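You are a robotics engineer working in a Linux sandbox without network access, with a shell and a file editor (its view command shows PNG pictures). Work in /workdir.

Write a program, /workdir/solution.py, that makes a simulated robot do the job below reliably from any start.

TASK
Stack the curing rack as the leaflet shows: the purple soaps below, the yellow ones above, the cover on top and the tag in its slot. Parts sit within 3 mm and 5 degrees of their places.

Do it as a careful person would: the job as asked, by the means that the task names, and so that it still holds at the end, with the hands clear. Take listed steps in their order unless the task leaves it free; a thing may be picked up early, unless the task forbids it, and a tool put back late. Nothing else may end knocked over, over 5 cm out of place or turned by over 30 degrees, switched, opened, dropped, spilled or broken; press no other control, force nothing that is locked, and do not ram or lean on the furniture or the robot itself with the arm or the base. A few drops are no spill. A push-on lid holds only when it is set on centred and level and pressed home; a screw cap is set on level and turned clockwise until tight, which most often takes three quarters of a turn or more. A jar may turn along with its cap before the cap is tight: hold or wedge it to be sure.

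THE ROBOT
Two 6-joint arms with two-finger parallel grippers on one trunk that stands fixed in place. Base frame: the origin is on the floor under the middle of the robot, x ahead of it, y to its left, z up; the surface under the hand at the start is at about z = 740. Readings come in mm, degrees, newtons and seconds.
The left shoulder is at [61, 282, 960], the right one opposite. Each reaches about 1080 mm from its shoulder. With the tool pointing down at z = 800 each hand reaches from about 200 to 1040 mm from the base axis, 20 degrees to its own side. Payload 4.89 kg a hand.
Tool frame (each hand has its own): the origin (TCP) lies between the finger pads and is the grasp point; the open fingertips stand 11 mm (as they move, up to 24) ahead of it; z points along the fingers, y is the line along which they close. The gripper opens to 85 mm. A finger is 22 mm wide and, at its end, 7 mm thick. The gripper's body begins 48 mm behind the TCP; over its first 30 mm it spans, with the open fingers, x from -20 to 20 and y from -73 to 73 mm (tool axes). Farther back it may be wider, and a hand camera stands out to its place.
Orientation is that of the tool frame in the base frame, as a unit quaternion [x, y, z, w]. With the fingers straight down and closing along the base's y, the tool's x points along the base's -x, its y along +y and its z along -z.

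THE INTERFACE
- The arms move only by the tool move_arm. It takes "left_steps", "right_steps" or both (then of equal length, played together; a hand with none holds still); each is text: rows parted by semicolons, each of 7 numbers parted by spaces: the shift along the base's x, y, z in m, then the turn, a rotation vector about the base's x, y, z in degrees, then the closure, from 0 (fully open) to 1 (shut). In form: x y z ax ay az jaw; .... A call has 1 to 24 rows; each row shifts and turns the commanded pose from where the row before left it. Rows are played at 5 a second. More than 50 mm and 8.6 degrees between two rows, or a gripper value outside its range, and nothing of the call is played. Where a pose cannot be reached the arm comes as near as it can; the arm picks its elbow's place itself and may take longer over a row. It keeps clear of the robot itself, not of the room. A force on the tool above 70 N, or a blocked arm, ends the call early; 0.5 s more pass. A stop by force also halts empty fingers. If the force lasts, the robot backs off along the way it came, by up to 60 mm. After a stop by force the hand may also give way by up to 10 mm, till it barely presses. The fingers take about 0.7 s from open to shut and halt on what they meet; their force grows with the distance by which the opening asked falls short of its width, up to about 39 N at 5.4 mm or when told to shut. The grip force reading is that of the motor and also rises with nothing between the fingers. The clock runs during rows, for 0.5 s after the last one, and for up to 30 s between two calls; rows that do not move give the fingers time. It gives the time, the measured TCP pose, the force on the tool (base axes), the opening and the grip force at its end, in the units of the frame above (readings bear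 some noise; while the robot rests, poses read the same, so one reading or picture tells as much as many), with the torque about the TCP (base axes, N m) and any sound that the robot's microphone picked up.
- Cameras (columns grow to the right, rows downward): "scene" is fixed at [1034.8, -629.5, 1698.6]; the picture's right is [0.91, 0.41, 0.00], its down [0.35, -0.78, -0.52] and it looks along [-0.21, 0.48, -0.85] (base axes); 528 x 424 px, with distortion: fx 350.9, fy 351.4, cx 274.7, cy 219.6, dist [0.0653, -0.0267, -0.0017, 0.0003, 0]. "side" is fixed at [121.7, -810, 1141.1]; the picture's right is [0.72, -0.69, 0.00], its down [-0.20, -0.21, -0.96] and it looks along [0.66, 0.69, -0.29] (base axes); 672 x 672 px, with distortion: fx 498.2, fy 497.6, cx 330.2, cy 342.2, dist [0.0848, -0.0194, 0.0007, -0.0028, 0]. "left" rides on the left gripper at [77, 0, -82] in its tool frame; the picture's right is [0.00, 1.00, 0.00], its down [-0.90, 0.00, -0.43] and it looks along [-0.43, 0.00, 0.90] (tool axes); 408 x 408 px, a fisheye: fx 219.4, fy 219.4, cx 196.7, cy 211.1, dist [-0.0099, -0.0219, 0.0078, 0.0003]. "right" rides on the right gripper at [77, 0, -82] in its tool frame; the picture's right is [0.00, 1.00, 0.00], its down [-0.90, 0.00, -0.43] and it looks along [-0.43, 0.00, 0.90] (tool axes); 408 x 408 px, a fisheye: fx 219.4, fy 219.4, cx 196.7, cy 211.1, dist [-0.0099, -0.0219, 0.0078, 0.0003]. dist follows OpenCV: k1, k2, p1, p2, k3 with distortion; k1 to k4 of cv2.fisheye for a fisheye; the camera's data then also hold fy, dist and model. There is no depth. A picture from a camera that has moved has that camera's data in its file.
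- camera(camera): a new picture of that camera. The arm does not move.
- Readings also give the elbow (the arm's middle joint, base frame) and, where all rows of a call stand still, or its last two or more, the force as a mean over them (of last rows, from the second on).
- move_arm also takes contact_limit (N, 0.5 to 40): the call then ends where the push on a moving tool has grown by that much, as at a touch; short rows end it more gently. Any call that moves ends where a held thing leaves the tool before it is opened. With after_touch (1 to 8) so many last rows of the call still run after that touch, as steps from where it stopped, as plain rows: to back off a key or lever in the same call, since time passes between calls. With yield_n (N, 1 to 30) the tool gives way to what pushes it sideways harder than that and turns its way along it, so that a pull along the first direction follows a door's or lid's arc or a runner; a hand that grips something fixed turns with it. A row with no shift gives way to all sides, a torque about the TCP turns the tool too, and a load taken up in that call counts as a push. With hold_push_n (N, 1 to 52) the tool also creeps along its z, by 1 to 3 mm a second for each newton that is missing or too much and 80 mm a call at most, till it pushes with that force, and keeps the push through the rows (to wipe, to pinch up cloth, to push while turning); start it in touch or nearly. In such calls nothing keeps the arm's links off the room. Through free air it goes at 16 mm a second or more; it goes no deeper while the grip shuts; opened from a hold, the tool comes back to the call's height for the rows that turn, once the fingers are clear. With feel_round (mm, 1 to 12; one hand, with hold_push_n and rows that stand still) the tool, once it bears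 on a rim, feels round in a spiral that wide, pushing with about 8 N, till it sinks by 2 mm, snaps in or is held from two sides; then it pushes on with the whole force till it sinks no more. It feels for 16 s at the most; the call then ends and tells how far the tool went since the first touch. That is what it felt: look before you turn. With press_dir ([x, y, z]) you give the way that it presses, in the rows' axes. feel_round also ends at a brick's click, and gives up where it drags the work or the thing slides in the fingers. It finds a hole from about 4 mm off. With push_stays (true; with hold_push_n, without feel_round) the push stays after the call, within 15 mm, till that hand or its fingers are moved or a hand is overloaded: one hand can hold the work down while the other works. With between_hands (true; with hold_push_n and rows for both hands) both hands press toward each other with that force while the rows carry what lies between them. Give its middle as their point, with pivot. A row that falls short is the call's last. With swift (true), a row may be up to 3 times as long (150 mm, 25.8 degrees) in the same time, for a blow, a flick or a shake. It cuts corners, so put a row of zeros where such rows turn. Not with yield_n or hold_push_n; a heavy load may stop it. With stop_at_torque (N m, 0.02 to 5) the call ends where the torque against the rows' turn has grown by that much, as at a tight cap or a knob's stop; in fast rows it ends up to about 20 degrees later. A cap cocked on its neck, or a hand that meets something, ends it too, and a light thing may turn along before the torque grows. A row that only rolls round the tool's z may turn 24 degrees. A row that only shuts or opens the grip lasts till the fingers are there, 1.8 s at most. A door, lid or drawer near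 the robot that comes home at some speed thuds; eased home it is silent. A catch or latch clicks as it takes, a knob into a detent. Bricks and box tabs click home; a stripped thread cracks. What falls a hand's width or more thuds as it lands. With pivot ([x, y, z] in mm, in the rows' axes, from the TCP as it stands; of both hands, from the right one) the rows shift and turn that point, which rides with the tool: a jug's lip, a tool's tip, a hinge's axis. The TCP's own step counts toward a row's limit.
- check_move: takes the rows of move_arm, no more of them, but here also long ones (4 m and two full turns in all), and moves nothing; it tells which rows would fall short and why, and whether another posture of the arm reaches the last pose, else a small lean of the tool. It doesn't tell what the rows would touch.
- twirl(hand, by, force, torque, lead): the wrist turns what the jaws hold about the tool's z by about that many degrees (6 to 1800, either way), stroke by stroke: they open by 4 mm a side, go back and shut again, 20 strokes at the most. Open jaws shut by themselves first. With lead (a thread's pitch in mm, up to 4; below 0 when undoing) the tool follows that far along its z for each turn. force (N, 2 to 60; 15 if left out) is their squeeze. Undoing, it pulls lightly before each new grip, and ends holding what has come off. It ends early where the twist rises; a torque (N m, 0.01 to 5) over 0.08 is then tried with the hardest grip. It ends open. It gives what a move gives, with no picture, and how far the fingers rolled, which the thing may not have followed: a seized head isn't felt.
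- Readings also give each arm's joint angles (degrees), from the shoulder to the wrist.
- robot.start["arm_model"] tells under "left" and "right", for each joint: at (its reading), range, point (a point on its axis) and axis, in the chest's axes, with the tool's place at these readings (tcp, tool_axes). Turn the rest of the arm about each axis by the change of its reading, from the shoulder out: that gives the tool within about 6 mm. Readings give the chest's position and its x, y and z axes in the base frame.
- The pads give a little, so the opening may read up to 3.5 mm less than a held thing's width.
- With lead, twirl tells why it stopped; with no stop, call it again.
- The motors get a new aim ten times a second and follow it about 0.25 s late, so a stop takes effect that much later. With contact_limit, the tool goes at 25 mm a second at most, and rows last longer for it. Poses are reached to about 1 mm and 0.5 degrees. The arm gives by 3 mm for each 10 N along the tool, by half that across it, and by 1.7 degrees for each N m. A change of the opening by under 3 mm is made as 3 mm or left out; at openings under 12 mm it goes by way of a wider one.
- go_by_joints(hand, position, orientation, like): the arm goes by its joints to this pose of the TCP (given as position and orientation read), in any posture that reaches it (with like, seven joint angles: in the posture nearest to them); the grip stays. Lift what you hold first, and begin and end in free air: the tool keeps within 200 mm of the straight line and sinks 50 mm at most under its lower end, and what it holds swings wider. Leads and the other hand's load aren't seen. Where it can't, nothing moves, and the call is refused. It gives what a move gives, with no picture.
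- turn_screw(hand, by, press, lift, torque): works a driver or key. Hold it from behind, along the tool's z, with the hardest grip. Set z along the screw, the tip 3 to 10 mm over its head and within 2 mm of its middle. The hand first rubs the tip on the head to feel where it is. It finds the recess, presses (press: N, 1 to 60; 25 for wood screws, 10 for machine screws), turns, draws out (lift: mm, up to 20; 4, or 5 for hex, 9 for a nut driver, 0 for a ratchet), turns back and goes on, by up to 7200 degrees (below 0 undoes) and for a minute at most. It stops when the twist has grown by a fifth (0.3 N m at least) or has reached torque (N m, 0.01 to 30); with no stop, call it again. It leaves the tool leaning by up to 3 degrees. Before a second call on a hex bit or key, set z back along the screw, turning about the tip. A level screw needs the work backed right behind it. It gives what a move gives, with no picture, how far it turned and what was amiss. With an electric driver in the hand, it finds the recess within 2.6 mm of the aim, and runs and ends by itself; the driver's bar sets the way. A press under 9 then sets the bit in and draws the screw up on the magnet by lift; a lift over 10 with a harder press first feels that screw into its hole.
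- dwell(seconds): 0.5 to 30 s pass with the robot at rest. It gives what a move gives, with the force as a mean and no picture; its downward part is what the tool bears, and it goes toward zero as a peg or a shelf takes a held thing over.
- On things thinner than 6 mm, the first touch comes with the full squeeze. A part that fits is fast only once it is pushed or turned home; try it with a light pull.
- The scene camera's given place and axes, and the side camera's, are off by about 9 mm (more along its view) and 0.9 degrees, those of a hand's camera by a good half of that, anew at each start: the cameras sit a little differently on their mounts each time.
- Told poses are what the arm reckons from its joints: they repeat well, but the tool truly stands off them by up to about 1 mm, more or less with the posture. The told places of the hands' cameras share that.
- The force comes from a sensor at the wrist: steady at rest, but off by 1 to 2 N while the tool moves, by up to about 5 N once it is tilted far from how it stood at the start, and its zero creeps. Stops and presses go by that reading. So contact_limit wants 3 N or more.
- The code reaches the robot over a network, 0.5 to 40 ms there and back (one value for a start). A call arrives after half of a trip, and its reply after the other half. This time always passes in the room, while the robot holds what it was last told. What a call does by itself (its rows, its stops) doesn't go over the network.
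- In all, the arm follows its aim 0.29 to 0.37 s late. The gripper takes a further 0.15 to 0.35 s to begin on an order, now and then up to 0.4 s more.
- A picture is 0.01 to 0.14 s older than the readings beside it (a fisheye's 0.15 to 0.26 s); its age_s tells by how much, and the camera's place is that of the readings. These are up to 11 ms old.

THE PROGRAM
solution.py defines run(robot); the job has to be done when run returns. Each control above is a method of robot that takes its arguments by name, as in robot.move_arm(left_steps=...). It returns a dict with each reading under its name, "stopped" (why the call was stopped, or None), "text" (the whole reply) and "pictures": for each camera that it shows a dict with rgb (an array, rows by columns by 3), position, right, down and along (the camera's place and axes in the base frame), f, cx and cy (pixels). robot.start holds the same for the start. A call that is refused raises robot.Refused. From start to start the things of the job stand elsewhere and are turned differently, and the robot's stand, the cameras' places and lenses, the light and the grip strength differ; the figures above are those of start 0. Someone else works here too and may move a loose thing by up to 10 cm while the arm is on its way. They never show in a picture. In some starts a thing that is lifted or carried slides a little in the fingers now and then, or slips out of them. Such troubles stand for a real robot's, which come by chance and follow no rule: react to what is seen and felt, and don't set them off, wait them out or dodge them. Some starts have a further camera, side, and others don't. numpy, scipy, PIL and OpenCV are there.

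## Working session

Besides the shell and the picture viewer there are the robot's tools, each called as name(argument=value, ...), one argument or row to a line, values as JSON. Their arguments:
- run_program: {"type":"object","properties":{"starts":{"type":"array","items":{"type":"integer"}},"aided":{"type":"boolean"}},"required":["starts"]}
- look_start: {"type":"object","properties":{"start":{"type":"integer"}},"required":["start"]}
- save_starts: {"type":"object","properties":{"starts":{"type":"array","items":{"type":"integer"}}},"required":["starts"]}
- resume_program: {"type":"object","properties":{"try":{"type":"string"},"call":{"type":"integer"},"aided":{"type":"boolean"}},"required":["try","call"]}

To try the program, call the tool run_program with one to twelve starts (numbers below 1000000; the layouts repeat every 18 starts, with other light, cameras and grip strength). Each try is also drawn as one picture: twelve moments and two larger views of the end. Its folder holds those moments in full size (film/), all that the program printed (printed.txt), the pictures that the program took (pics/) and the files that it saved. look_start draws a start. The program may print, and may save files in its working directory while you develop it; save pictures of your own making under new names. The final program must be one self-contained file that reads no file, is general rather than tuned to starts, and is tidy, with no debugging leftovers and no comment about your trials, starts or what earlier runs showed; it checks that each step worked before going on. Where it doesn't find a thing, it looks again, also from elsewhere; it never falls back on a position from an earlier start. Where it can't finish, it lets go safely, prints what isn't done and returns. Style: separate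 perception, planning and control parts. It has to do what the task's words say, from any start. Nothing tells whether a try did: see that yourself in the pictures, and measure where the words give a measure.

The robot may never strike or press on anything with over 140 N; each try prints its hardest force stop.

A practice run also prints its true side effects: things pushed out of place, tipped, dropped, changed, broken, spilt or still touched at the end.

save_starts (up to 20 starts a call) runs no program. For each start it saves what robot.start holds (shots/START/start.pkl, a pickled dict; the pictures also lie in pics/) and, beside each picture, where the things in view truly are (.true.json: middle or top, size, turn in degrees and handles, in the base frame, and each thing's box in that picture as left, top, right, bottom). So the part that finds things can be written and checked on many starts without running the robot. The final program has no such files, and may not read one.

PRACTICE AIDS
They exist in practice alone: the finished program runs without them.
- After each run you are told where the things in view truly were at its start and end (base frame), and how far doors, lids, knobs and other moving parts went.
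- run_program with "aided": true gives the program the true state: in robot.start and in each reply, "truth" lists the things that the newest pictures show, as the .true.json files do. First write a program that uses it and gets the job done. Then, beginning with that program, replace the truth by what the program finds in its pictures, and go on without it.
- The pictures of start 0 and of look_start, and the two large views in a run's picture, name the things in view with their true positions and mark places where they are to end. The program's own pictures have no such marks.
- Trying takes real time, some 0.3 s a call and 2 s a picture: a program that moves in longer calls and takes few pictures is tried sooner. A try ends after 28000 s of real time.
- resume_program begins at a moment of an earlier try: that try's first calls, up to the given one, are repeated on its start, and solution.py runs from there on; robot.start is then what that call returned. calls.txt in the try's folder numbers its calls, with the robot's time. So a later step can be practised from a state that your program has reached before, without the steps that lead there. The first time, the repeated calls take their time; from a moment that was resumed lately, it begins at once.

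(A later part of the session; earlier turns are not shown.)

```bash
cd /workdir; cat src/30_perception.py
```

```text
# ======================================================================================
# Perception: pictures in, poses of parts out
# ======================================================================================

def ramp(values, low, high):
    return np.clip((values - low) / (high - low), 0, 1)


def sample(image, pixels):
    """The image's values between its pixels, zero outside of it."""
    flat = np.asarray(pixels, np.float32).reshape(-1, 2)
    padded = np.concatenate([flat, np.zeros((-len(flat) % 1024 + 1024, 2), np.float32)])
    values = cv2.remap(image, padded.reshape(-1, 1024, 2), None, cv2.INTER_LINEAR)
    return values.reshape(len(padded), -1)[:len(flat)].reshape(pixels.shape[:-1] + image.shape[2:])


def colour_maps(rgb):
    """How much each pixel looks like each of the kit's colours; the mat gives the white balance."""
    smooth = cv2.GaussianBlur(rgb, (0, 0), 0.6)
    logs = np.log(smooth + 4)
    red, blue, bright = logs[..., 0] - logs[..., 1], logs[..., 2] - logs[..., 1], smooth.max(2)
    mat = (np.abs(red + 0.24) < 0.13) & (np.abs(blue + 0.1) < 0.17) & (bright > 45)
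    level = 110.0
    if mat.sum() > 2000:
        red, blue = red - 0.22 - np.median(red[mat]), blue - 0.10 - np.median(blue[mat])
        level = np.median(bright[mat])
    lit, warm = ramp(bright, 0.15 * level, 0.3 * level), ramp(red, -0.12, -0.04)
    maps = np.empty((GREEN + 1,) + red.shape, np.float32)
    maps[RED] = lit * ramp(red + 0.3 * blue, 0.16, 0.26)
    teal = lit * ramp(-red, 0.29, 0.39) * ramp(blue, -0.35, -0.2)
    maps[TEAL] = cv2.morphologyEx(teal, cv2.MORPH_CLOSE, np.ones((9, 9)))
    maps[PURPLE] = lit * warm * ramp(blue, -0.02, 0.1) * ramp(bright, 0.35 * level, 0.55 * level)
    maps[YELLOW] = lit * warm * ramp(-blue - 2.2 * red, 0.12, 0.35) * ramp(-blue, 0.18, 0.3)
    maps[GREEN] = lit * (1 - warm) * ramp(blue, -0.35, -0.25) * (1 - maps[TEAL])
    return maps


class Mount:
    """How a camera truly sits against where it is told to be."""

    def __init__(self):
        self.error = np.zeros(6)
        self.calibrated = False

    def pose(self, error=None):
        error = self.error if error is None else error
        return frame(error[:3], turn(error[3:]))


class View:
    """One picture. For a hand's camera it also knows where the hand's own fingers hide things."""

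    FIELD = np.radians(59.0)

    def __init__(self, picture, mount, tool=None, opening=FULL_OPENING):
        axes = np.column_stack([picture["right"], picture["down"], picture["along"]])
        self.told = frame(picture["position"], Rotation.from_matrix(axes).as_matrix())
        self.mount, self.tool = mount, tool
        self.focal = np.array([picture["f"], picture.get("fy", picture["f"])], float)
        self.centre = np.array([picture["cx"], picture["cy"]], float)
        self.fisheye = picture.get("model") == "fisheye"
        self.lens = np.concatenate([np.ravel(picture.get("dist", [])), np.zeros(5)])[:5]
        rgb = np.asarray(picture["rgb"], np.float32)
        self.colours = colour_maps(rgb)
        self.tones = cv2.GaussianBlur(np.sqrt(rgb + 10), (0, 0), 0.7)
        self.own = Boxes.join([] if tool is None else [fingers(round(opening)).at(tool), PALM.at(tool)])

    @property
    def pose(self):
        return self.told @ self.mount.pose()

    @property
    def eye(self):
        return self.pose[:3, 3]

    def project(self, points, pose=None):
        """The pixels of points; far outside the picture for those that are out of view."""
        pose = self.pose if pose is None else pose
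        local = (points - pose[:3, 3]) @ pose[:3, :3]
        off_axis = np.maximum(norm(local[..., :2]), 1e-9)
        angle = np.arctan2(off_axis, local[..., 2])
        k = self.lens
        if self.fisheye:
            s = angle ** 2
            radius = angle * (1 + s * (k[0] + s * (k[1] + s * (k[2] + s * k[3]))))
        else:
            s = np.tan(np.minimum(angle, 0.9)) ** 2
            radius = np.where(angle < 0.9, np.sqrt(s) * (1 + s * (k[0] + s * (k[1] + s * k[4]))), 10.0)
        return self.centre + self.focal * local[..., :2] * (radius / off_axis)[..., None]

    def covers(self, points, margin=2.0):
        """Which points lie in the picture and are not behind the hand's own fingers."""
        pixels, rays = self.project(points), unit(points - self.eye)
        size = np.array(self.tones.shape[1::-1])
        inside = (pixels > 3).all(1) & (pixels < size - 4).all(1) & (rays @ self.pose[:3, 2] > np.cos(self.FIELD))
        hidden = self.own.grown(margin).cast(self.eye, rays, np.zeros(len(self.own.half), bool))[0]
        return inside & (hidden > norm(points - self.eye))

    def open_area(self):
        """A mask of the pixels that show the room and not the hand."""
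        height, width = self.tones.shape[:2]
        mask = np.ones((height, width), np.float32)
        if self.tool is not None:
            pixels = np.stack(np.meshgrid(np.arange(width), np.arange(height)), -1)
            mask[norm((pixels - self.centre) / self.focal) > self.FIELD - 0.03] = 0
            weights = np.linspace(0, 1, 5)[:, None, None, None]
            for corners in self.own.grown(3.0).corners().reshape(-1, 8, 3):
                points = (corners[:, None] * weights + corners * (1 - weights)).reshape(-1, 3)
                cv2.fillConvexPoly(mask, cv2.convexHull(self.project(points).astype(np.int32)), 0)
        return mask


class Scene:
    """Parts gathered for casting rays at them."""

    def __init__(self, parts):
        self.boxes = Boxes.join(part.shape.boxes.at(part.pose) for part in parts)
        self.round = np.concatenate([part.shape.round for part in parts])
        self.colours = np.concatenate([part.shape.colours for part in parts] + [[-1]])

    def cast(self, eye, points):
        """Depth, colour and normal of what is first met on the way to each point."""
        depth, which, normal = self.boxes.cast(eye, unit(points - eye), self.round)
        return np.minimum(depth, 1e4), self.colours[which], normal


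def visible_edges(part, view, others):
    """The points of a part's edges that a view should show, the ways across them in the picture,
    and whether the part's tell-tale colour begins there (1), ends there (-1) or neither (0)."""
    eye = view.eye
    outline = part.shape.outline(apply(inverse(part.pose), eye))
    outline = outline[view.covers(apply(part.pose, outline[:, 0]))]
    points, tangents = apply(part.pose, outline[:, 0]), outline[:, 1] @ part.pose[:3, :3].T
    distance = norm(points - eye)
    sideways = np.cross(tangents, unit(points - eye))
    aside = unit(sideways) * (0.7 * distance / view.focal[0])[:, None]
    scene = Scene([part] + [other for other in others if other is not part])
    one, other = scene.cast(eye, points + aside), scene.cast(eye, points - aside)
    differs = (one[1] != other[1]) | ((one[2] * other[2]).sum(1) < 0.9) | (np.abs(one[0] - other[0]) > 12)
    keep = differs & (scene.cast(eye, points)[0] > distance - 0.8) & (norm(sideways) > 0.25)
    pixels = view.project(points)
    across = unit(view.project(points + 0.1 * tangents) - pixels)[:, ::-1] * (1, -1)
    across *= np.sign((across * (view.project(points + aside) - pixels)).sum(1))[:, None]
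    begins = (one[1] == part.shape.key).astype(int) - (other[1] == part.shape.key)
    return part.shape.rounded(outline[keep], apply(inverse(part.pose), eye)), across[keep], begins[keep]


class Trace:
    """The contrast that a view shows along lines across the expected edges of a part.

    Neighbouring lines err alike, so all of a view's lines together count as WORTH at the most.
    """

    STEP = 0.5
    WORTH = 40

    def __init__(self, part, view, others, reach):
        self.part, self.view = part, view
        self.local, self.across, begins = visible_edges(part, view, others)
        self.pixels = view.project(apply(part.pose, self.local))
        self.worth = np.full(len(self.local), self.WORTH / max(len(self.local), 100))
        self.offsets = np.arange(-reach - 0.5, reach + 0.6, self.STEP)
        steps = np.arange(-reach - 1.5, reach + 1.6, self.STEP)
        lines = self.pixels[:, None] + steps[:, None] * self.across[:, None]
        along = self.across[:, None, ::-1] * (1, -1)
        tones = sum(sample(view.tones, lines + shift * along) for shift in (-1, 0, 1)) / 3
        self.contrast = norm(tones[:, 4:] - tones[:, :-4])
        lines, colour = lines[:, 2:-2], view.colours[part.shape.key]
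        step = sample(colour, lines + 2 * self.across[:, None]) - sample(colour, lines - 2 * self.across[:, None])
        self.support = np.where(begins[:, None] != 0, 0.2 + 0.8 * ramp(begins[:, None] * step, 0.05, 0.4), 1.0)

    def offsets_for(self, pose, camera=None):
        """How far the edges would lie from where they were expected, for other poses."""
        return ((self.view.project(apply(pose, self.local), camera) - self.pixels) * self.across).sum(1)

    def peaks(self, reach):
        """The offset of the likeliest edge on each line, and a weight: zero where there is none."""
        before, at, after = self.contrast[:, :-2], self.contrast[:, 1:-1], self.contrast[:, 2:]
        offsets = self.offsets[1:-1]
        merit = self.support[:, 1:-1] * at * (at >= before) * (at > after) * np.exp(-(offsets / reach) ** 2)
        rows, best = np.arange(len(at)), merit.argmax(1)
        before, at, after = before[rows, best], at[rows, best], after[rows, best]
        fine = 0.5 * self.STEP * (before - after) / np.minimum(before + after - 2 * at, -1e-6)
        weight = ramp(at, 0.25, 1.2) * self.support[rows, best + 1] * (merit[rows, best] > 0)
        return offsets[best] + np.clip(fine, -0.5, 0.5), weight


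Fit = namedtuple("Fit", "pose share count")


def varied(pose, change, axes):
    return moved(pose, axes @ change[:3], axes @ change[3:])


def align(part, views, others, spread, axes):
    """Searches within the spread for the pose whose edges meet the most contrast."""
    traces = [Trace(part, view, others, 14) for view in views]
    contrast = np.concatenate([trace.contrast for trace in traces])
    if len(contrast) < 10:
        return part.pose
    merit = np.concatenate([trace.support for trace in traces]) * contrast / (contrast + 1.0)
    slopes = np.column_stack([np.concatenate([t.offsets_for(varied(part.pose, step, axes)) for t in traces])
                              for step in 0.1 * np.diag(spread)]) / 0.1
    rows = np.arange(len(merit))[::1 + len(merit) // 300]
    dice = np.random.default_rng(0)
    elite = np.zeros((1, 6))
    for width, blur in ((1.0, 3.0), (0.4, 2.0), (0.2, 1.0), (0.08, 0.5), (0.04, 0.5)):
        smooth = cv2.GaussianBlur(merit, (21, 1), blur)
        tries = np.concatenate([elite, elite[dice.integers(len(elite), size=900)] + width * dice.normal(size=(900, 6))])
        columns = np.rint((tries @ slopes[rows].T - traces[0].offsets[0]) / Trace.STEP).astype(int)
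        scores = smooth[rows, np.clip(columns, 0, merit.shape[1] - 1)].mean(1) - 0.002 * (tries ** 2).sum(1)
        elite = tries[np.argsort(-scores)[:12]]
    return varied(part.pose, elite[0] * spread, axes)


def fit(part, views, others, spread, axes=np.eye(3), search=True):
    """Fits a part to the edges in views. `spread`: how far off it may be, along and about the axes."""
    spread = np.asarray(spread, float)
    trial = Part(part.shape, part.pose)
    others = [other for other in others if other is not part]
    if search:
        trial.pose = align(trial, views, others, spread, axes)
    for reach in (2.5, 1.5, 1.2):
        traces = [Trace(trial, view, others, 3) for view in views]
        seen, weight = (np.concatenate(v) for v in zip(*(trace.peaks(reach) for trace in traces)))
        if len(seen) < 10:
            return Fit(part.pose, 0.0, len(seen))
        slopes = np.column_stack([np.concatenate([t.offsets_for(varied(trial.pose, step, axes)) for t in traces])
                                  for step in 0.01 * np.eye(6)]) / 0.01
        strayed = np.concatenate([axes.T @ v for v in difference(part.pose, trial.pose)])
        change, worth = np.zeros(6), np.concatenate([trace.worth for trace in traces])
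        for _ in range(6):
            trust = worth * weight / (1 + ((slopes @ change - seen) / (0.35 * reach)) ** 2) ** 2
            change = np.linalg.solve(slopes.T * trust @ slopes + np.diag(spread ** -2),
                                     slopes.T @ (trust * seen) - strayed / spread ** 2)
        trial.pose = varied(trial.pose, change, axes)
    share = np.mean((np.abs(slopes @ change - seen) < 0.8) & (weight > 0.1))
    return Fit(trial.pose, share, len(seen))


def calibrate(mount, part, views):
    """Finds the mount's error and the pose of a part that lies level on the mat from views of it."""
    level_ = frame((*part.position[:2], BENCH_HEIGHT + MAT_THICKNESS), turn(heading(part.pose[:3, 0]) * Z))
    mount.error = np.zeros(6)
    traces = []
    for view in views:
        alone = Part(part.shape, fit(Part(part.shape, level_), [view], [], (6, 6, 4, 0.7, 0.7, 2)).pose)
        traces.append(Trace(alone, view, [], 3))
    seen, weight = (np.concatenate(v) for v in zip(*(trace.peaks(1.5) for trace in traces)))
    worth = np.concatenate([trace.worth for trace in traces])
    spread = np.array([5, 5, 5, 0.5, 0.5, 0.5, 30, 30, 0.8, 0.15, 0.15, 5])

    def misses(values):
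        camera, pose = mount.pose(values[:6]), varied(level_, values[6:], np.eye(3))
        return np.concatenate([trace.offsets_for(pose, trace.view.told @ camera) for trace in traces]) - seen

    values = np.zeros(12)
    for tolerance in (10.0, 5.0, 3.0, 2.0, 1.5, 1.5):
        miss = misses(values)
        slopes = np.column_stack([misses(values + step) - miss for step in 0.01 * np.eye(12)]) / 0.01
        trust = worth * weight / (1 + (miss / tolerance) ** 2) ** 2
        values -= np.linalg.solve(slopes.T * trust @ slopes + np.diag(spread ** -2),
                                  slopes.T @ (trust * miss) + values / spread ** 2)
    mount.error, part.pose = values[:6], varied(level_, values[6:], np.eye(3))
    return np.mean((np.abs(misses(values)) < 1.0) & (weight > 0.1))


def likeness(part, views, others):
    """How much more of its colour the views show on a part than beside it."""
    shape, shown = part.shape, ([], [])
    alone, scene = Scene([part]), Scene([part] + [other for other in others if other is not part])
    for view in views:
        for marks, values in zip((shape.inside, shape.beside), shown):
            points = apply(part.pose, marks)
            points = points[view.covers(points)]
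            depth, colour, _ = scene.cast(view.eye, points)
            expected = colour == shape.key
            if marks is shape.inside:
                expected &= depth > alone.cast(view.eye, points)[0] - 0.1
            else:
                expected = ~expected
            values.extend(sample(view.colours[shape.key], view.project(points[expected])))
    return np.mean(shown[0] or [0]) - np.mean(shown[1] or [0])


class Volume:
    """The colours that views agree on, on a grid over the bench. Where one sees the mat, there is air."""

    def __init__(self, views, pose, half, heights, step, farthest):
        self.pose, self.heights, self.step = pose, np.asarray(heights, float), step
        self.xs, self.ys = (np.arange(-h, h, step) for h in half)
        self.colours = np.zeros((GREEN + 1, len(heights), len(self.xs), len(self.ys)), np.float32)
        grid = np.stack(np.meshgrid(self.xs, self.ys, [0.0], indexing="ij"), -1)[:, :, 0]
        for level_, height in enumerate(heights):
            points, total, empty = apply(pose, grid + height * Z), 0.3, 0.0
            for view in views:
                pixels = view.project(points)
                weight = sample(view.open_area, pixels) * ramp(-norm(points - view.eye) / farthest, -1, -0.7)
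                total = total + weight
                shown = np.array([weight * sample(image, pixels) for image in view.colours])
                self.colours[:, level_] += shown
                empty = np.maximum(empty, shown[GREEN])
            self.colours[:, level_] /= total
            self.colours[[RED, PURPLE, YELLOW], level_] *= 1 - 0.8 * empty

    def matches(self, colour, inside, beside, yaws, count, apart):
        """The best places for a pattern of points, as (score, pose); none nearer to another than `apart`."""
        pad = int(norm(np.concatenate([inside, beside])[:, :2]).max() / self.step) + 2
        layers = np.pad(self.colours[colour], ((0, 0), (pad, pad), (pad, pad)))
        rows, columns = len(self.xs), len(self.ys)
        scores = np.zeros((len(yaws), rows, columns), np.float32)
        for score, yaw in zip(scores, yaws):
            for points, sign in ((inside, 1), (beside, -1)):
                cells = np.rint(points @ turn(yaw * Z).T / self.step).astype(int) + pad
                levels = np.abs(points[:, 2:] - self.heights).argmin(1)
                total = np.zeros_like(score)
                for k, (i, j, _) in zip(levels, cells):
                    total += layers[k, i:i + rows, j:j + columns]
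                score += sign * total / len(points)
        best, found = scores.max(0), []
        for _ in range(count):
            i, j = np.unravel_index(best.argmax(), best.shape)
            place = frame((self.xs[i], self.ys[j], 0), turn(yaws[scores[:, i, j].argmax()] * Z))
            found.append((best[i, j], self.pose @ place))
            best[np.hypot(self.xs[:, None] - self.xs[i], self.ys - self.ys[j]) < apart] = -1
        return found


def find_mat(views):
    """The pose of the mat's middle with its x away from the robot, or None where it isn't seen."""
    volume = Volume(views, frame((700, 0, BENCH_HEIGHT + MAT_THICKNESS)), (650, 1100), [0], 6.0, 4000)
    points = np.random.default_rng(0).uniform(-1, 1, (4000, 3)) * (*np.add(MAT_HALF, 40), 0)
    outside = (np.abs(points[:, :2]) - MAT_HALF).max(1)
    for score, pose in volume.matches(GREEN, points[(outside < -8) & (outside > -70)][:300],
                                      points[outside > 8][:300], np.arange(-90, 90, 1.5), 6, 300):
        if score > 0.2 and norm(pose[:2, 3]) < 1050:
            return pose if pose[:2, 0] @ pose[:2, 3] > 0 else pose @ HALF_TURNS[2]
    return None


def proposals(shape, volume):
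    """Poses in which a kind of part may be resting in a volume, the likeliest first."""
    found, above = [], 1e3 * Z
    for stance in shape.stances:
        scene = Scene([Part(shape, stance)])
        inside, beside = apply(stance, shape.inside), apply(stance, shape.beside)
        inside = inside[scene.cast(above, inside)[1] == shape.key]
        depth, colour, _ = scene.cast(above, beside)
        beside = beside[((colour != shape.key) | (depth > norm(beside - above))) & (beside[:, 2] > 3)]
        whole = 360 if shape is BASE else 1 if shape is POST and stance[2, 2] > 0.9 else 180
        yaws = np.arange(0, whole, 4 if shape in DECKS else 10)
        found += [(score, pose @ stance)
                  for score, pose in volume.matches(shape.key, inside - 3 * Z, beside - 3 * Z, yaws, 30, 10)]
    found.sort(key=lambda match: -match[0])
    return [pose for score, pose in found if score > max(0.04, 0.35 * found[0][0])]


def nearest_views(part, views, count=6):
    showing = [view for view in views if view.covers(apply(part.pose, part.shape.inside[:40])).mean() > 0.4]
    return sorted(showing, key=lambda view: norm(view.eye - part.position))[:count]


class Sighting(namedtuple("Sighting", "shape pose edges colour count")):
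    """A fitted pose, and how well the part's edges and its colour bear it out."""

    @property
    def merit(self):
        return self.edges + self.colour / 2

    @property
    def convincing(self):
        return self.edges > (0.3 if self.shape is TAG else 0.52) and self.colour > 0.2


def sight(part, views, others, spread, axes=np.eye(3)):
    """Fits a part to views, from where it is believed to be and by a wider search, and keeps the better."""
    if not views:
        return Sighting(part.shape, part.pose, 0.0, 0.0, 0)
    others = [other for other in others if other is not part]
    sightings = []
    for search_ in (False, True):
        pose, share, count = fit(part, views, others, spread, axes, search_)
        if part.shape is POST:
            pose = moved(part.pose, pose[:3, 3] - part.position, np.degrees(cross(part.pose[:3, 2], pose[:3, 2])))
        sightings.append(Sighting(part.shape, pose, share, likeness(Part(part.shape, pose), views, others), count))
    return max(sightings, key=lambda sighting: sighting.merit)



def resting_spread(shape):
    """How far a part may rest from a level pose that is roughly right."""
    tilt = 6.0 if shape in SOAPS else 1.5
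    return (4, 4, 4, tilt, tilt, 3.0 if shape in DECKS else 6.0)


def search(shape, wanted, volume, views, known):
    """Looks for so many parts of a kind that are not among the known ones."""
    def free(part, others, overlap):
        return part.hull().gap(Boxes.join(other.hull() for other in others), 1.0) > -overlap

    waiting, found = [Part(shape, pose) for pose in proposals(shape, volume)], []
    for _ in range(6):
        alike = [other for other in known + found if other.shape is shape]
        waiting = [part for part in waiting if free(part, alike, 8.0)]
        batch, waiting = waiting[:wanted + 2], waiting[wanted + 2:]
        sightings = []
        for part in batch:
            chosen = nearest_views(part, views)
            part.pose = sight(part, chosen, known + found, resting_spread(shape)).pose
            sightings.append(sight(part, chosen, known + found, resting_spread(shape)))
        for sighting in sorted((s for s in sightings if s.convincing), key=lambda s: -s.merit):
            part = Part(shape, sighting.pose)
            if len(found) < wanted and free(part, known + found, 3.0):
                found.append(part)
        if len(found) == wanted:
            break
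    return found


def sight_at_rest(part, views, others, mat):
    """Fits a loose part; it is taken to lie level on the mat unless the views speak against that."""
    views, others = nearest_views(part, views), [other for other in others if other is not part]
    free = sight(part, views, others, np.array(resting_spread(part.shape)) / 2)
    axis = free.pose[:3, np.abs(free.pose[2, :3]).argmax()]
    level_ = moved(free.pose, spin=np.degrees(cross(axis * np.sign(axis[2]), Z)))
    level_ = moved(level_, (mat.position[2] - part.shape.hull.at(level_).corners()[:, 2].min()) * Z)
    flat = sight(Part(part.shape, level_), views, others, (2, 2, 0.1, 0.02, 0.02, 2))
    return flat if flat.merit > free.merit - (0.2 if part.shape is TAG else 0.06) else free


def stands_of(parts):
    """The holders that upright posts and an upright tag come in."""
    kinds = {POST: POST_HOLDER, TAG: TAG_HOLDER}
    return [Part(kinds[part.shape], part.pose @ (np.eye(4) if part.pose[2, 2] > 0 else HALF_TURNS[0]))
            for part in parts if part.shape in kinds and abs(part.pose[2, 2]) > 0.95]


def misfit(part, pose):
    """How far a part is from a pose, in mm and in degrees, whichever of its like sides is up."""
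    if part.shape is POST:
        angle = np.degrees(np.arccos(min(1.0, abs(part.pose[:3, 2] @ pose[:3, 2]))))
    else:
        angle = min(norm(difference(part.pose, pose @ alike)[1]) for alike in part.shape.alike)
    return norm(part.position - pose[:3, 3]), angle
```

```bash
cd /workdir; cat src/40_planning.py src/50_control.py
```

```text
# ======================================================================================
# Planning: viewpoints, ways, grasps and the moves that bring a part to its place
# ======================================================================================

class Space:
    """The room that one arm has among the obstacles, with what it carries (in the tool frame)."""

    LINK_MARGIN = 12.0

    def __init__(self, kinematics, obstacles, hand, load=None):
        self.kinematics, self.obstacles, self.hand, self.load = kinematics, obstacles, hand, load

    def gap(self, tool, enough=15.0):
        """The least distance from the obstacles, up to `enough`."""
        moving = [self.hand.at(tool), self.kinematics.links(tool, self.kinematics.posture(tool)).grown(self.LINK_MARGIN)]
        if self.load is not None:
            moving.append(self.load.at(tool))
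        return Boxes.join(moving).gap(self.obstacles, enough)

    def raised(self, tool, height):
        """The pose at no less than a height, drawn in towards the shoulder as far as its reach demands."""
        pose = moved(tool, max(0.0, height - tool[2, 3]) * Z)
        wrist, angles, ease, _ = self.kinematics.posture(pose)
        least = min(0.0, self.kinematics.posture(tool).ease) - 1e-6
        inward = unit((self.kinematics.shoulder - wrist) * (1, 1, 0))
        for distance in range(0, 300, 10):
            pose = self.kinematics.tool(wrist + distance * inward, angles, pose[2, 3])
            if self.kinematics.posture(pose).ease >= least:
                break
        return pose

    def leg(self, start, end):
        """Poses from one to another, with the wrist on a straight line and its angles changing evenly."""
        a, b = self.kinematics.posture(start), self.kinematics.posture(end)
        travel = max(norm(b.wrist - a.wrist), norm(end[:3, 3] - start[:3, 3]))
        count = int(np.ceil(max(travel / 20, np.abs(b.angles - a.angles).sum() / 4) - 0.01))
        return [self.kinematics.tool(a.wrist + s * (b.wrist - a.wrist), a.angles + s * (b.angles - a.angles),
                                     start[2, 3] + s * (end[2, 3] - start[2, 3]))
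                for s in np.linspace(0, 1, count + 1)[1:]]

    def way(self, start, goal):
        """The lowest free way from pose to pose as a list of legs, or None."""
        at_start, at_goal = self.gap(start), self.gap(goal)
        low = min(start[2, 3], goal[2, 3])
        for wanted, rise in itertools.product((15.0, 6.0), range(0, 330, 30)):
            corners = [start, self.raised(start, low + rise), self.raised(goal, low + rise), goal]
            legs = [self.leg(a, b) for a, b in zip(corners, corners[1:])]
            needed = np.minimum(wanted, (at_start, wanted, at_goal)) - 0.5
            if all(self.kinematics.posture(pose).ease > -10 and self.gap(pose) >= least
                   for n in (1, 0, 2) for pose, least in zip(legs[n], itertools.repeat(needed[n]))):
                return [leg for leg in legs if leg]
        return None

    def effort(self, start, goal):
        a, b = self.kinematics.posture(start), self.kinematics.posture(goal)
        return norm(b.wrist - a.wrist) / 400 + np.abs(b.angles - a.angles).sum() / 150


def looking(eye, target, twist):
    """The pose of a tool whose camera, from a place, has a target in the clear above the fingers."""
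    pointing = unit(target - eye)
    closing = unit(cross(pointing, turn(twist * Z) @ -X))
    axes = tool_axes(closing, pointing)
    return frame(eye - axes @ CAMERA_ON_TOOL[:3, 3], axes)


def viewpoint(space, now, eye, target, twists=range(-180, 180, 30), stray=200):
    """A free pose from which to look at a target, with the camera as near to a place as can be."""
    inward = unit((space.kinematics.shoulder - eye) * (1, 1, 0))
    for drawn_in, lifted in sorted(itertools.product(range(0, stray + 1, 40), (0, 50, 100)), key=sum):
        poses = [looking(eye + drawn_in * inward + lifted * Z, target, twist) for twist in twists]
        for pose in sorted(poses, key=lambda p: space.effort(now, p)):
            if space.kinematics.posture(pose).ease > 3 and space.gap(pose, 30) >= 30:
                return pose
    return None


def parking(space, target):
    """Poses, drawn back from the bench, in which an idle arm can wait: the farthest from a target first."""
    kinematics = space.kinematics
    poses = [kinematics.tool(kinematics.shoulder + turn(angle * Z) @ (reach, kinematics.offset, 0), (0, 0, 0), 1030)
             for angle in range(-20, 21, 10) for reach in (400, 480)]
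    return sorted((pose for pose in poses if space.gap(pose, 60) >= 60), key=lambda p: -norm(p[:3, 3] - target))


Grasp = namedtuple("Grasp", "pose width cost")


def grasps_round(shape, closing, width, spots, tilts, depths, cost=0.0):
    """Grasps that close along one axis of a part, tilted about it, with the fingertips so deep past a spot."""
    down = -Z if closing[2] == 0 else -Y
    for (rank, spot), tilt, (shallow, depth), side in itertools.product(
            enumerate(spots), tilts, enumerate(depths), (1, -1)):
        pointing = turn(tilt * closing) @ down
        pose = frame(spot + (depth - fingertip(width)) * pointing, tool_axes(side * closing, pointing))
        if Boxes.join([fingers(round(width + 8))[2:], PALM, HAND_CAMERA]).at(pose).gap(shape.hull, 3) > 2:
            yield Grasp(pose, width, cost + 0.35 * rank + 0.25 * shallow)


def distinct(shape, grasps):
    """The grasps without those that a symmetry of the part turns into one another."""
    kept = []
    for grasp in sorted(grasps, key=lambda g: g.cost):
        twins = np.array([alike @ grasp.pose for alike in shape.alike])
        if all(np.abs(twins - other.pose).max((1, 2)).min() > 0.01 for other in kept):
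            kept.append(grasp)
    return kept


@functools.lru_cache(maxsize=None)
def grasps_of(shape):
    tilts, origin = range(-45, 46, 15), np.zeros(3)
    if shape in SOAPS:
        quarter = (0, 15, 25, 35, 45, 55, 65, 75, 90)
        families = [(Y, 26.0, [origin], quarter, (0, -8)),
                    (X, 80.0, [origin, 12 * Z], quarter, (7, 0, -6), 0.4),
                    (Z, 58.0, [origin, 18 * X, -18 * X], quarter[:6], (7, 0, -6), 0.4)]
    elif shape is POST:
        families = [(Y, 20.0, [22 * Z, 6 * Z], (0, 15, 30, 45, 55, 70, 90), (14, 6, 0))]
    elif shape is TAG:
        families = [(X, 2.0, [2 * Z], tilts, (0, -5))]
    elif shape is TRAY:
        families = [(X, 25.5, [38.75 * X + 10 * Z], tilts, (6, 3, 0, -3))]
    else:
        families = [(X, 18.0, [36 * Z], tilts, (6, 3, 0, -3))]
    grasps = itertools.chain(*(grasps_round(shape, *family) for family in families))
    return distinct(shape, [grasp for grasp in grasps
                            if fingers(round(grasp.width + 8))[:2].at(grasp.pose).gap(shape.hull, 3) > 2])


def clear_opening(grasp, play):
    """The opening at which the fingers pass a part with so much play a side."""
    return min(FULL_OPENING, max(grasp.width + 2 * play, 14.0))


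def lifting_way(tool):
    """Up, as nearly as the fingers can go without sweeping sideways."""
    return unit(Z - tool[2, 1] * tool[:3, 1])


def clear_of(part, tool, margin):
    """The pose from which a tool comes down on a part: its fingertips so far above the part's top."""
    up = lifting_way(tool)
    rise = (part.hull().corners() @ up).max() - (fingers(0)[:2].at(tool).corners() @ up).min()
    return moved(tool, (rise + margin) * up)


def probes():
    """Sideways offsets to try in turn when a part doesn't go in."""
    rings = [(0.0, 1), (1.0, 5), (2.0, 8)]
    return [radius * turn(360 * (2 * n if count == 5 else 3 * n) / count * Z) @ X
            for radius, count in rings for n in range(count)]


Hold = namedtuple("Hold", "hand grasp tool opening cost pose")
Move = namedtuple("Move", "part pick place seat")


class Planner:
    """Chooses hands and grasps. A hold is a grasp of one hand on a part that rests in some pose."""

    LEAST_GAP = 1.5
    HOVER = 30.0

    def __init__(self, bench, kinematics):
        self.bench, self.kinematics = bench, kinematics

    def holds(self, part, pose, plays):
        """For each hand and grasp, the best free hold on a part in a pose; `plays`: wanted beside the pads."""
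        obstacles = self.bench.obstacles(without=[part])
        turns = part.shape.alike
        if part.shape is POST:
            turns = [alike @ frame(rotation=turn(angle * Z)) for alike in turns for angle in range(0, 360, 15)]
        best = {}
        for number, grasp in enumerate(grasps_of(part.shape)):
            tools = [tool for tool in (pose @ alike @ grasp.pose for alike in turns)
                     if tool[2, 2] < -0.35 and abs(tool[2, 1]) < 0.45]
            for hand, kinematics in self.kinematics.items():
                found = None
                for strain, tool in sorted(((self._strain(kinematics, t), t) for t in tools), key=lambda x: x[0]):
                    if strain == np.inf or (found and found.cost <= strain):
                        break
                    for rank, play in enumerate(plays):
                        opening = clear_opening(grasp, play)
                        space = Space(kinematics, obstacles, gripper(round(grasp.width), round(opening)))
                        gap = space.gap(tool, 6.0)
                        cost = strain + 0.5 * rank + 0.12 * (6.0 - gap)
                        if gap >= self.LEAST_GAP:
                            if not found or cost < found.cost:
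                                found = Hold(hand, grasp, tool, opening, cost, pose)
                            break
                if found:
                    best[hand, number] = found
        return best

    def _strain(self, kinematics, tool):
        """What a pose and the hover above it ask of an arm; infinite where it can't take them."""
        posture = kinematics.posture(tool)
        if posture.ease < 2:
            return np.inf
        ease = min(posture.ease, kinematics.posture(moved(tool, 2 * self.HOVER * Z)).ease)
        if ease < 0:
            return np.inf
        tilt = np.degrees(np.arccos(np.clip(-tool[2, 2], -1, 1)))
        return (tilt / 50) ** 2 + max(0.0, 15 - ease) / 15 + abs(posture.angles[2]) / 400

    def picks(self, part):
        return self.holds(part, part.pose, (7.0, 4.0))

    def places(self, part, pose):
        return self.holds(part, pose, (4.0,))

    @staticmethod
    def pair(picks, places):
        """The cheapest pick and place with the same hand and grasp, as (cost, pick, place), or None."""
        pairs = [(picks[key].cost + places[key].cost + picks[key].grasp.cost, picks[key], places[key])
                 for key in picks.keys() & places.keys()]
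        return min(pairs, key=lambda pair: pair[0], default=None)

    def next_move(self, seats):
        """The next move towards filling one of the seats, or None."""
        parts = self.bench.loose(seats[0].shape)
        picks = {part: self.picks(part) for part in parts}
        places = {seat: self.places(parts[0], self.bench.place_of(seat)) for seat in seats} if parts else {}
        moves = []
        for part, seat in itertools.product(parts, seats):
            pair = self.pair(picks[part], places[seat])
            if pair:
                distance = norm(part.position - self.bench.place_of(seat)[:3, 3])
                moves.append((pair[0] + distance / 500, Move(part, *pair[1:], seat)))
        if moves:
            return min(moves, key=lambda move: move[0])[1]
        return self._regrasp(picks, places)

    def free_spots(self, part):
        """Poses in which a part could be set down in the open, the nearest to it and to the rack first."""
        mat, others = self.bench.mat.pose, self.bench.obstacles(without=[part])[2:]
        radius = norm(part.shape.size[:2]) / 2
        rack = self.bench.all(BASE)[0].position
        spots = []
        for x, y in itertools.product(range(-140, 141, 35), range(-560, 561, 35)):
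            inside = min(MAT_HALF[0] - abs(x), MAT_HALF[1] - abs(y))
            if abs(inside) > radius + 8:
                spot = mat @ frame((x, y, 0 if inside > 0 else -MAT_THICKNESS))
                room = Boxes.spanning([span(0.8 * radius, 0.8 * radius, (1, 60))]).at(spot).gap(others, 50)
                if room > 12:
                    spots.append((norm(spot[:3, 3] - rack) + norm(spot[:3, 3] - part.position) / 2 - 6 * room, spot))
        return [spot for _, spot in sorted(spots, key=lambda s: s[0])]

    def _regrasp(self, picks, places):
        """A move that sets a part down where a hand can take it as one of the seats needs."""
        for part in sorted((part for part in picks if picks[part]), key=lambda p: -len(picks[p])):
            stances = part.shape.stances[:1 if part.shape is POST else 2]
            for spot in self.free_spots(part)[:12]:
                moves = []
                for stance, yaw in itertools.product(stances, range(0, 180, 30)):
                    pose = spot @ frame(rotation=turn(yaw * Z)) @ stance
                    there = self.holds(part, pose, (7.0,))
                    first = self.pair(picks[part], there)
                    onward = [pair[0] for pair in (self.pair(there, held) for held in places.values()) if pair]
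                    if first and onward:
                        moves.append((first[0] + min(onward), Move(part, *first[1:], None)))
                if moves:
                    return min(moves, key=lambda move: move[0])[1]
        return None


# ======================================================================================
# Control: one arm's motions and pictures
# ======================================================================================

class Arm:
    """Moves one hand, keeps track of its commanded pose and takes its pictures."""

    MOST_ROWS = 24

    def __init__(self, robot, hand):
        self.robot, self.hand, self.readings = robot, hand, robot.start
        chest = frame(robot.start["chest position"], np.array(robot.start["chest axes"], float).T)
        self.kinematics = Kinematics(robot.start["arm_model"][hand], chest)
        self.mount = Mount()
        self.aim = self.tool
        self.closure = float(np.clip(1 - self.opening / FULL_OPENING, 0, 1))
        self.load, self.grip = None, None

    def reading(self, name):
        return np.array(self.readings[f"{self.hand}_{name}"], float)

    @property
    def tool(self):
        return frame(self.reading("position"), Rotation.from_quat(self.reading("orientation")).as_matrix())

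    @property
    def opening(self):
        return float(self.reading("grip_width"))

    def body(self):
        """Boxes round the arm and its hand as they stand."""
        tool = self.tool
        return Boxes.join([self.kinematics.links(tool, self.kinematics.posture(tool)),
                           gripper(round(self.opening)).at(tool)])

    def carry(self, part):
        """From now on the part goes with the hand, as it lies in it now."""
        self.load, self.grip = part, None if part is None else inverse(self.tool) @ part.pose

    def play(self, poses, **options):
        """Plays a row for each pose, more for a long step. Returns why the robot stopped early, or None."""
        steps = []
        for last, pose in zip([self.aim] + poses, poses):
            shift, spin = difference(last, pose)
            count = 1 + int(max(norm(shift) / 48, norm(spin) / 8.4))
            steps += [(shift / count, spin / count)] * count
        for first in range(0, len(steps), self.MOST_ROWS):
            rows = []
            for shift, spin in steps[first:first + self.MOST_ROWS]:
                rows.append(" ".join(f"{value:.6f}" for value in (*shift / 1000, *spin, self.closure)))
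                self.aim = moved(self.aim, shift, spin)
            self.readings = self.robot.move_arm(**{f"{self.hand}_steps": ";".join(rows)}, **options)
            shift, spin = difference(self.aim, self.tool)
            if self.readings["stopped"] or norm(shift) > 5 or norm(spin) > 3:
                self.aim = self.tool
            if self.load is not None:
                self.load.pose = self.tool @ self.grip
            if self.readings["stopped"]:
                return self.readings["stopped"]
        return None

    def follow(self, legs):
        """Travels along legs of closely spaced poses, easing in and out of each."""
        poses, last = [], self.aim
        for leg in legs:
            marks = [last] + leg
            count = int(np.ceil(len(leg) * (0.85 if self.load is None else 1.2))) + 1
            for share in np.linspace(0, 1, count + 1)[1:]:
                along = len(leg) * (1 - np.cos(np.pi * share)) / 2
                n = min(int(along), len(leg) - 1)
                poses.append(between(marks[n], marks[n + 1], along - n))
            last = leg[-1]
            poses.append(last)
        return self.play(poses + [last] * 2)

    def slide(self, goal, step=12.0, limit=None):
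        """Goes straight to a pose, so many mm a row; with a limit it stops at a touch of that force."""
        shift, spin = difference(self.aim, goal)
        count = max(1, int(np.ceil(max(norm(shift) / step, norm(spin) / 3))))
        poses = [between(self.aim, goal, share) for share in np.linspace(0, 1, count + 1)[1:]]
        return self.play(poses + [goal] * 2, **({} if limit is None else {"contact_limit": limit}))

    def trim(self, goal):
        """Takes out what the arm has fallen short of a pose."""
        shift, spin = difference(self.tool, goal)
        if norm(shift) > 0.35 or norm(spin) > 0.25:
            self.play([moved(self.aim, shift, spin)] * 3)

    def set_opening(self, opening):
        self.closure = float(np.clip((FULL_OPENING - opening) / 85.6, 0, 1)) if opening > 0 else 1.0
        self.play([self.aim] * 5)

    def view(self):
        picture = self.robot.camera(camera=self.hand)["pictures"][self.hand]
        return View(picture, self.mount, self.tool, self.opening)
```

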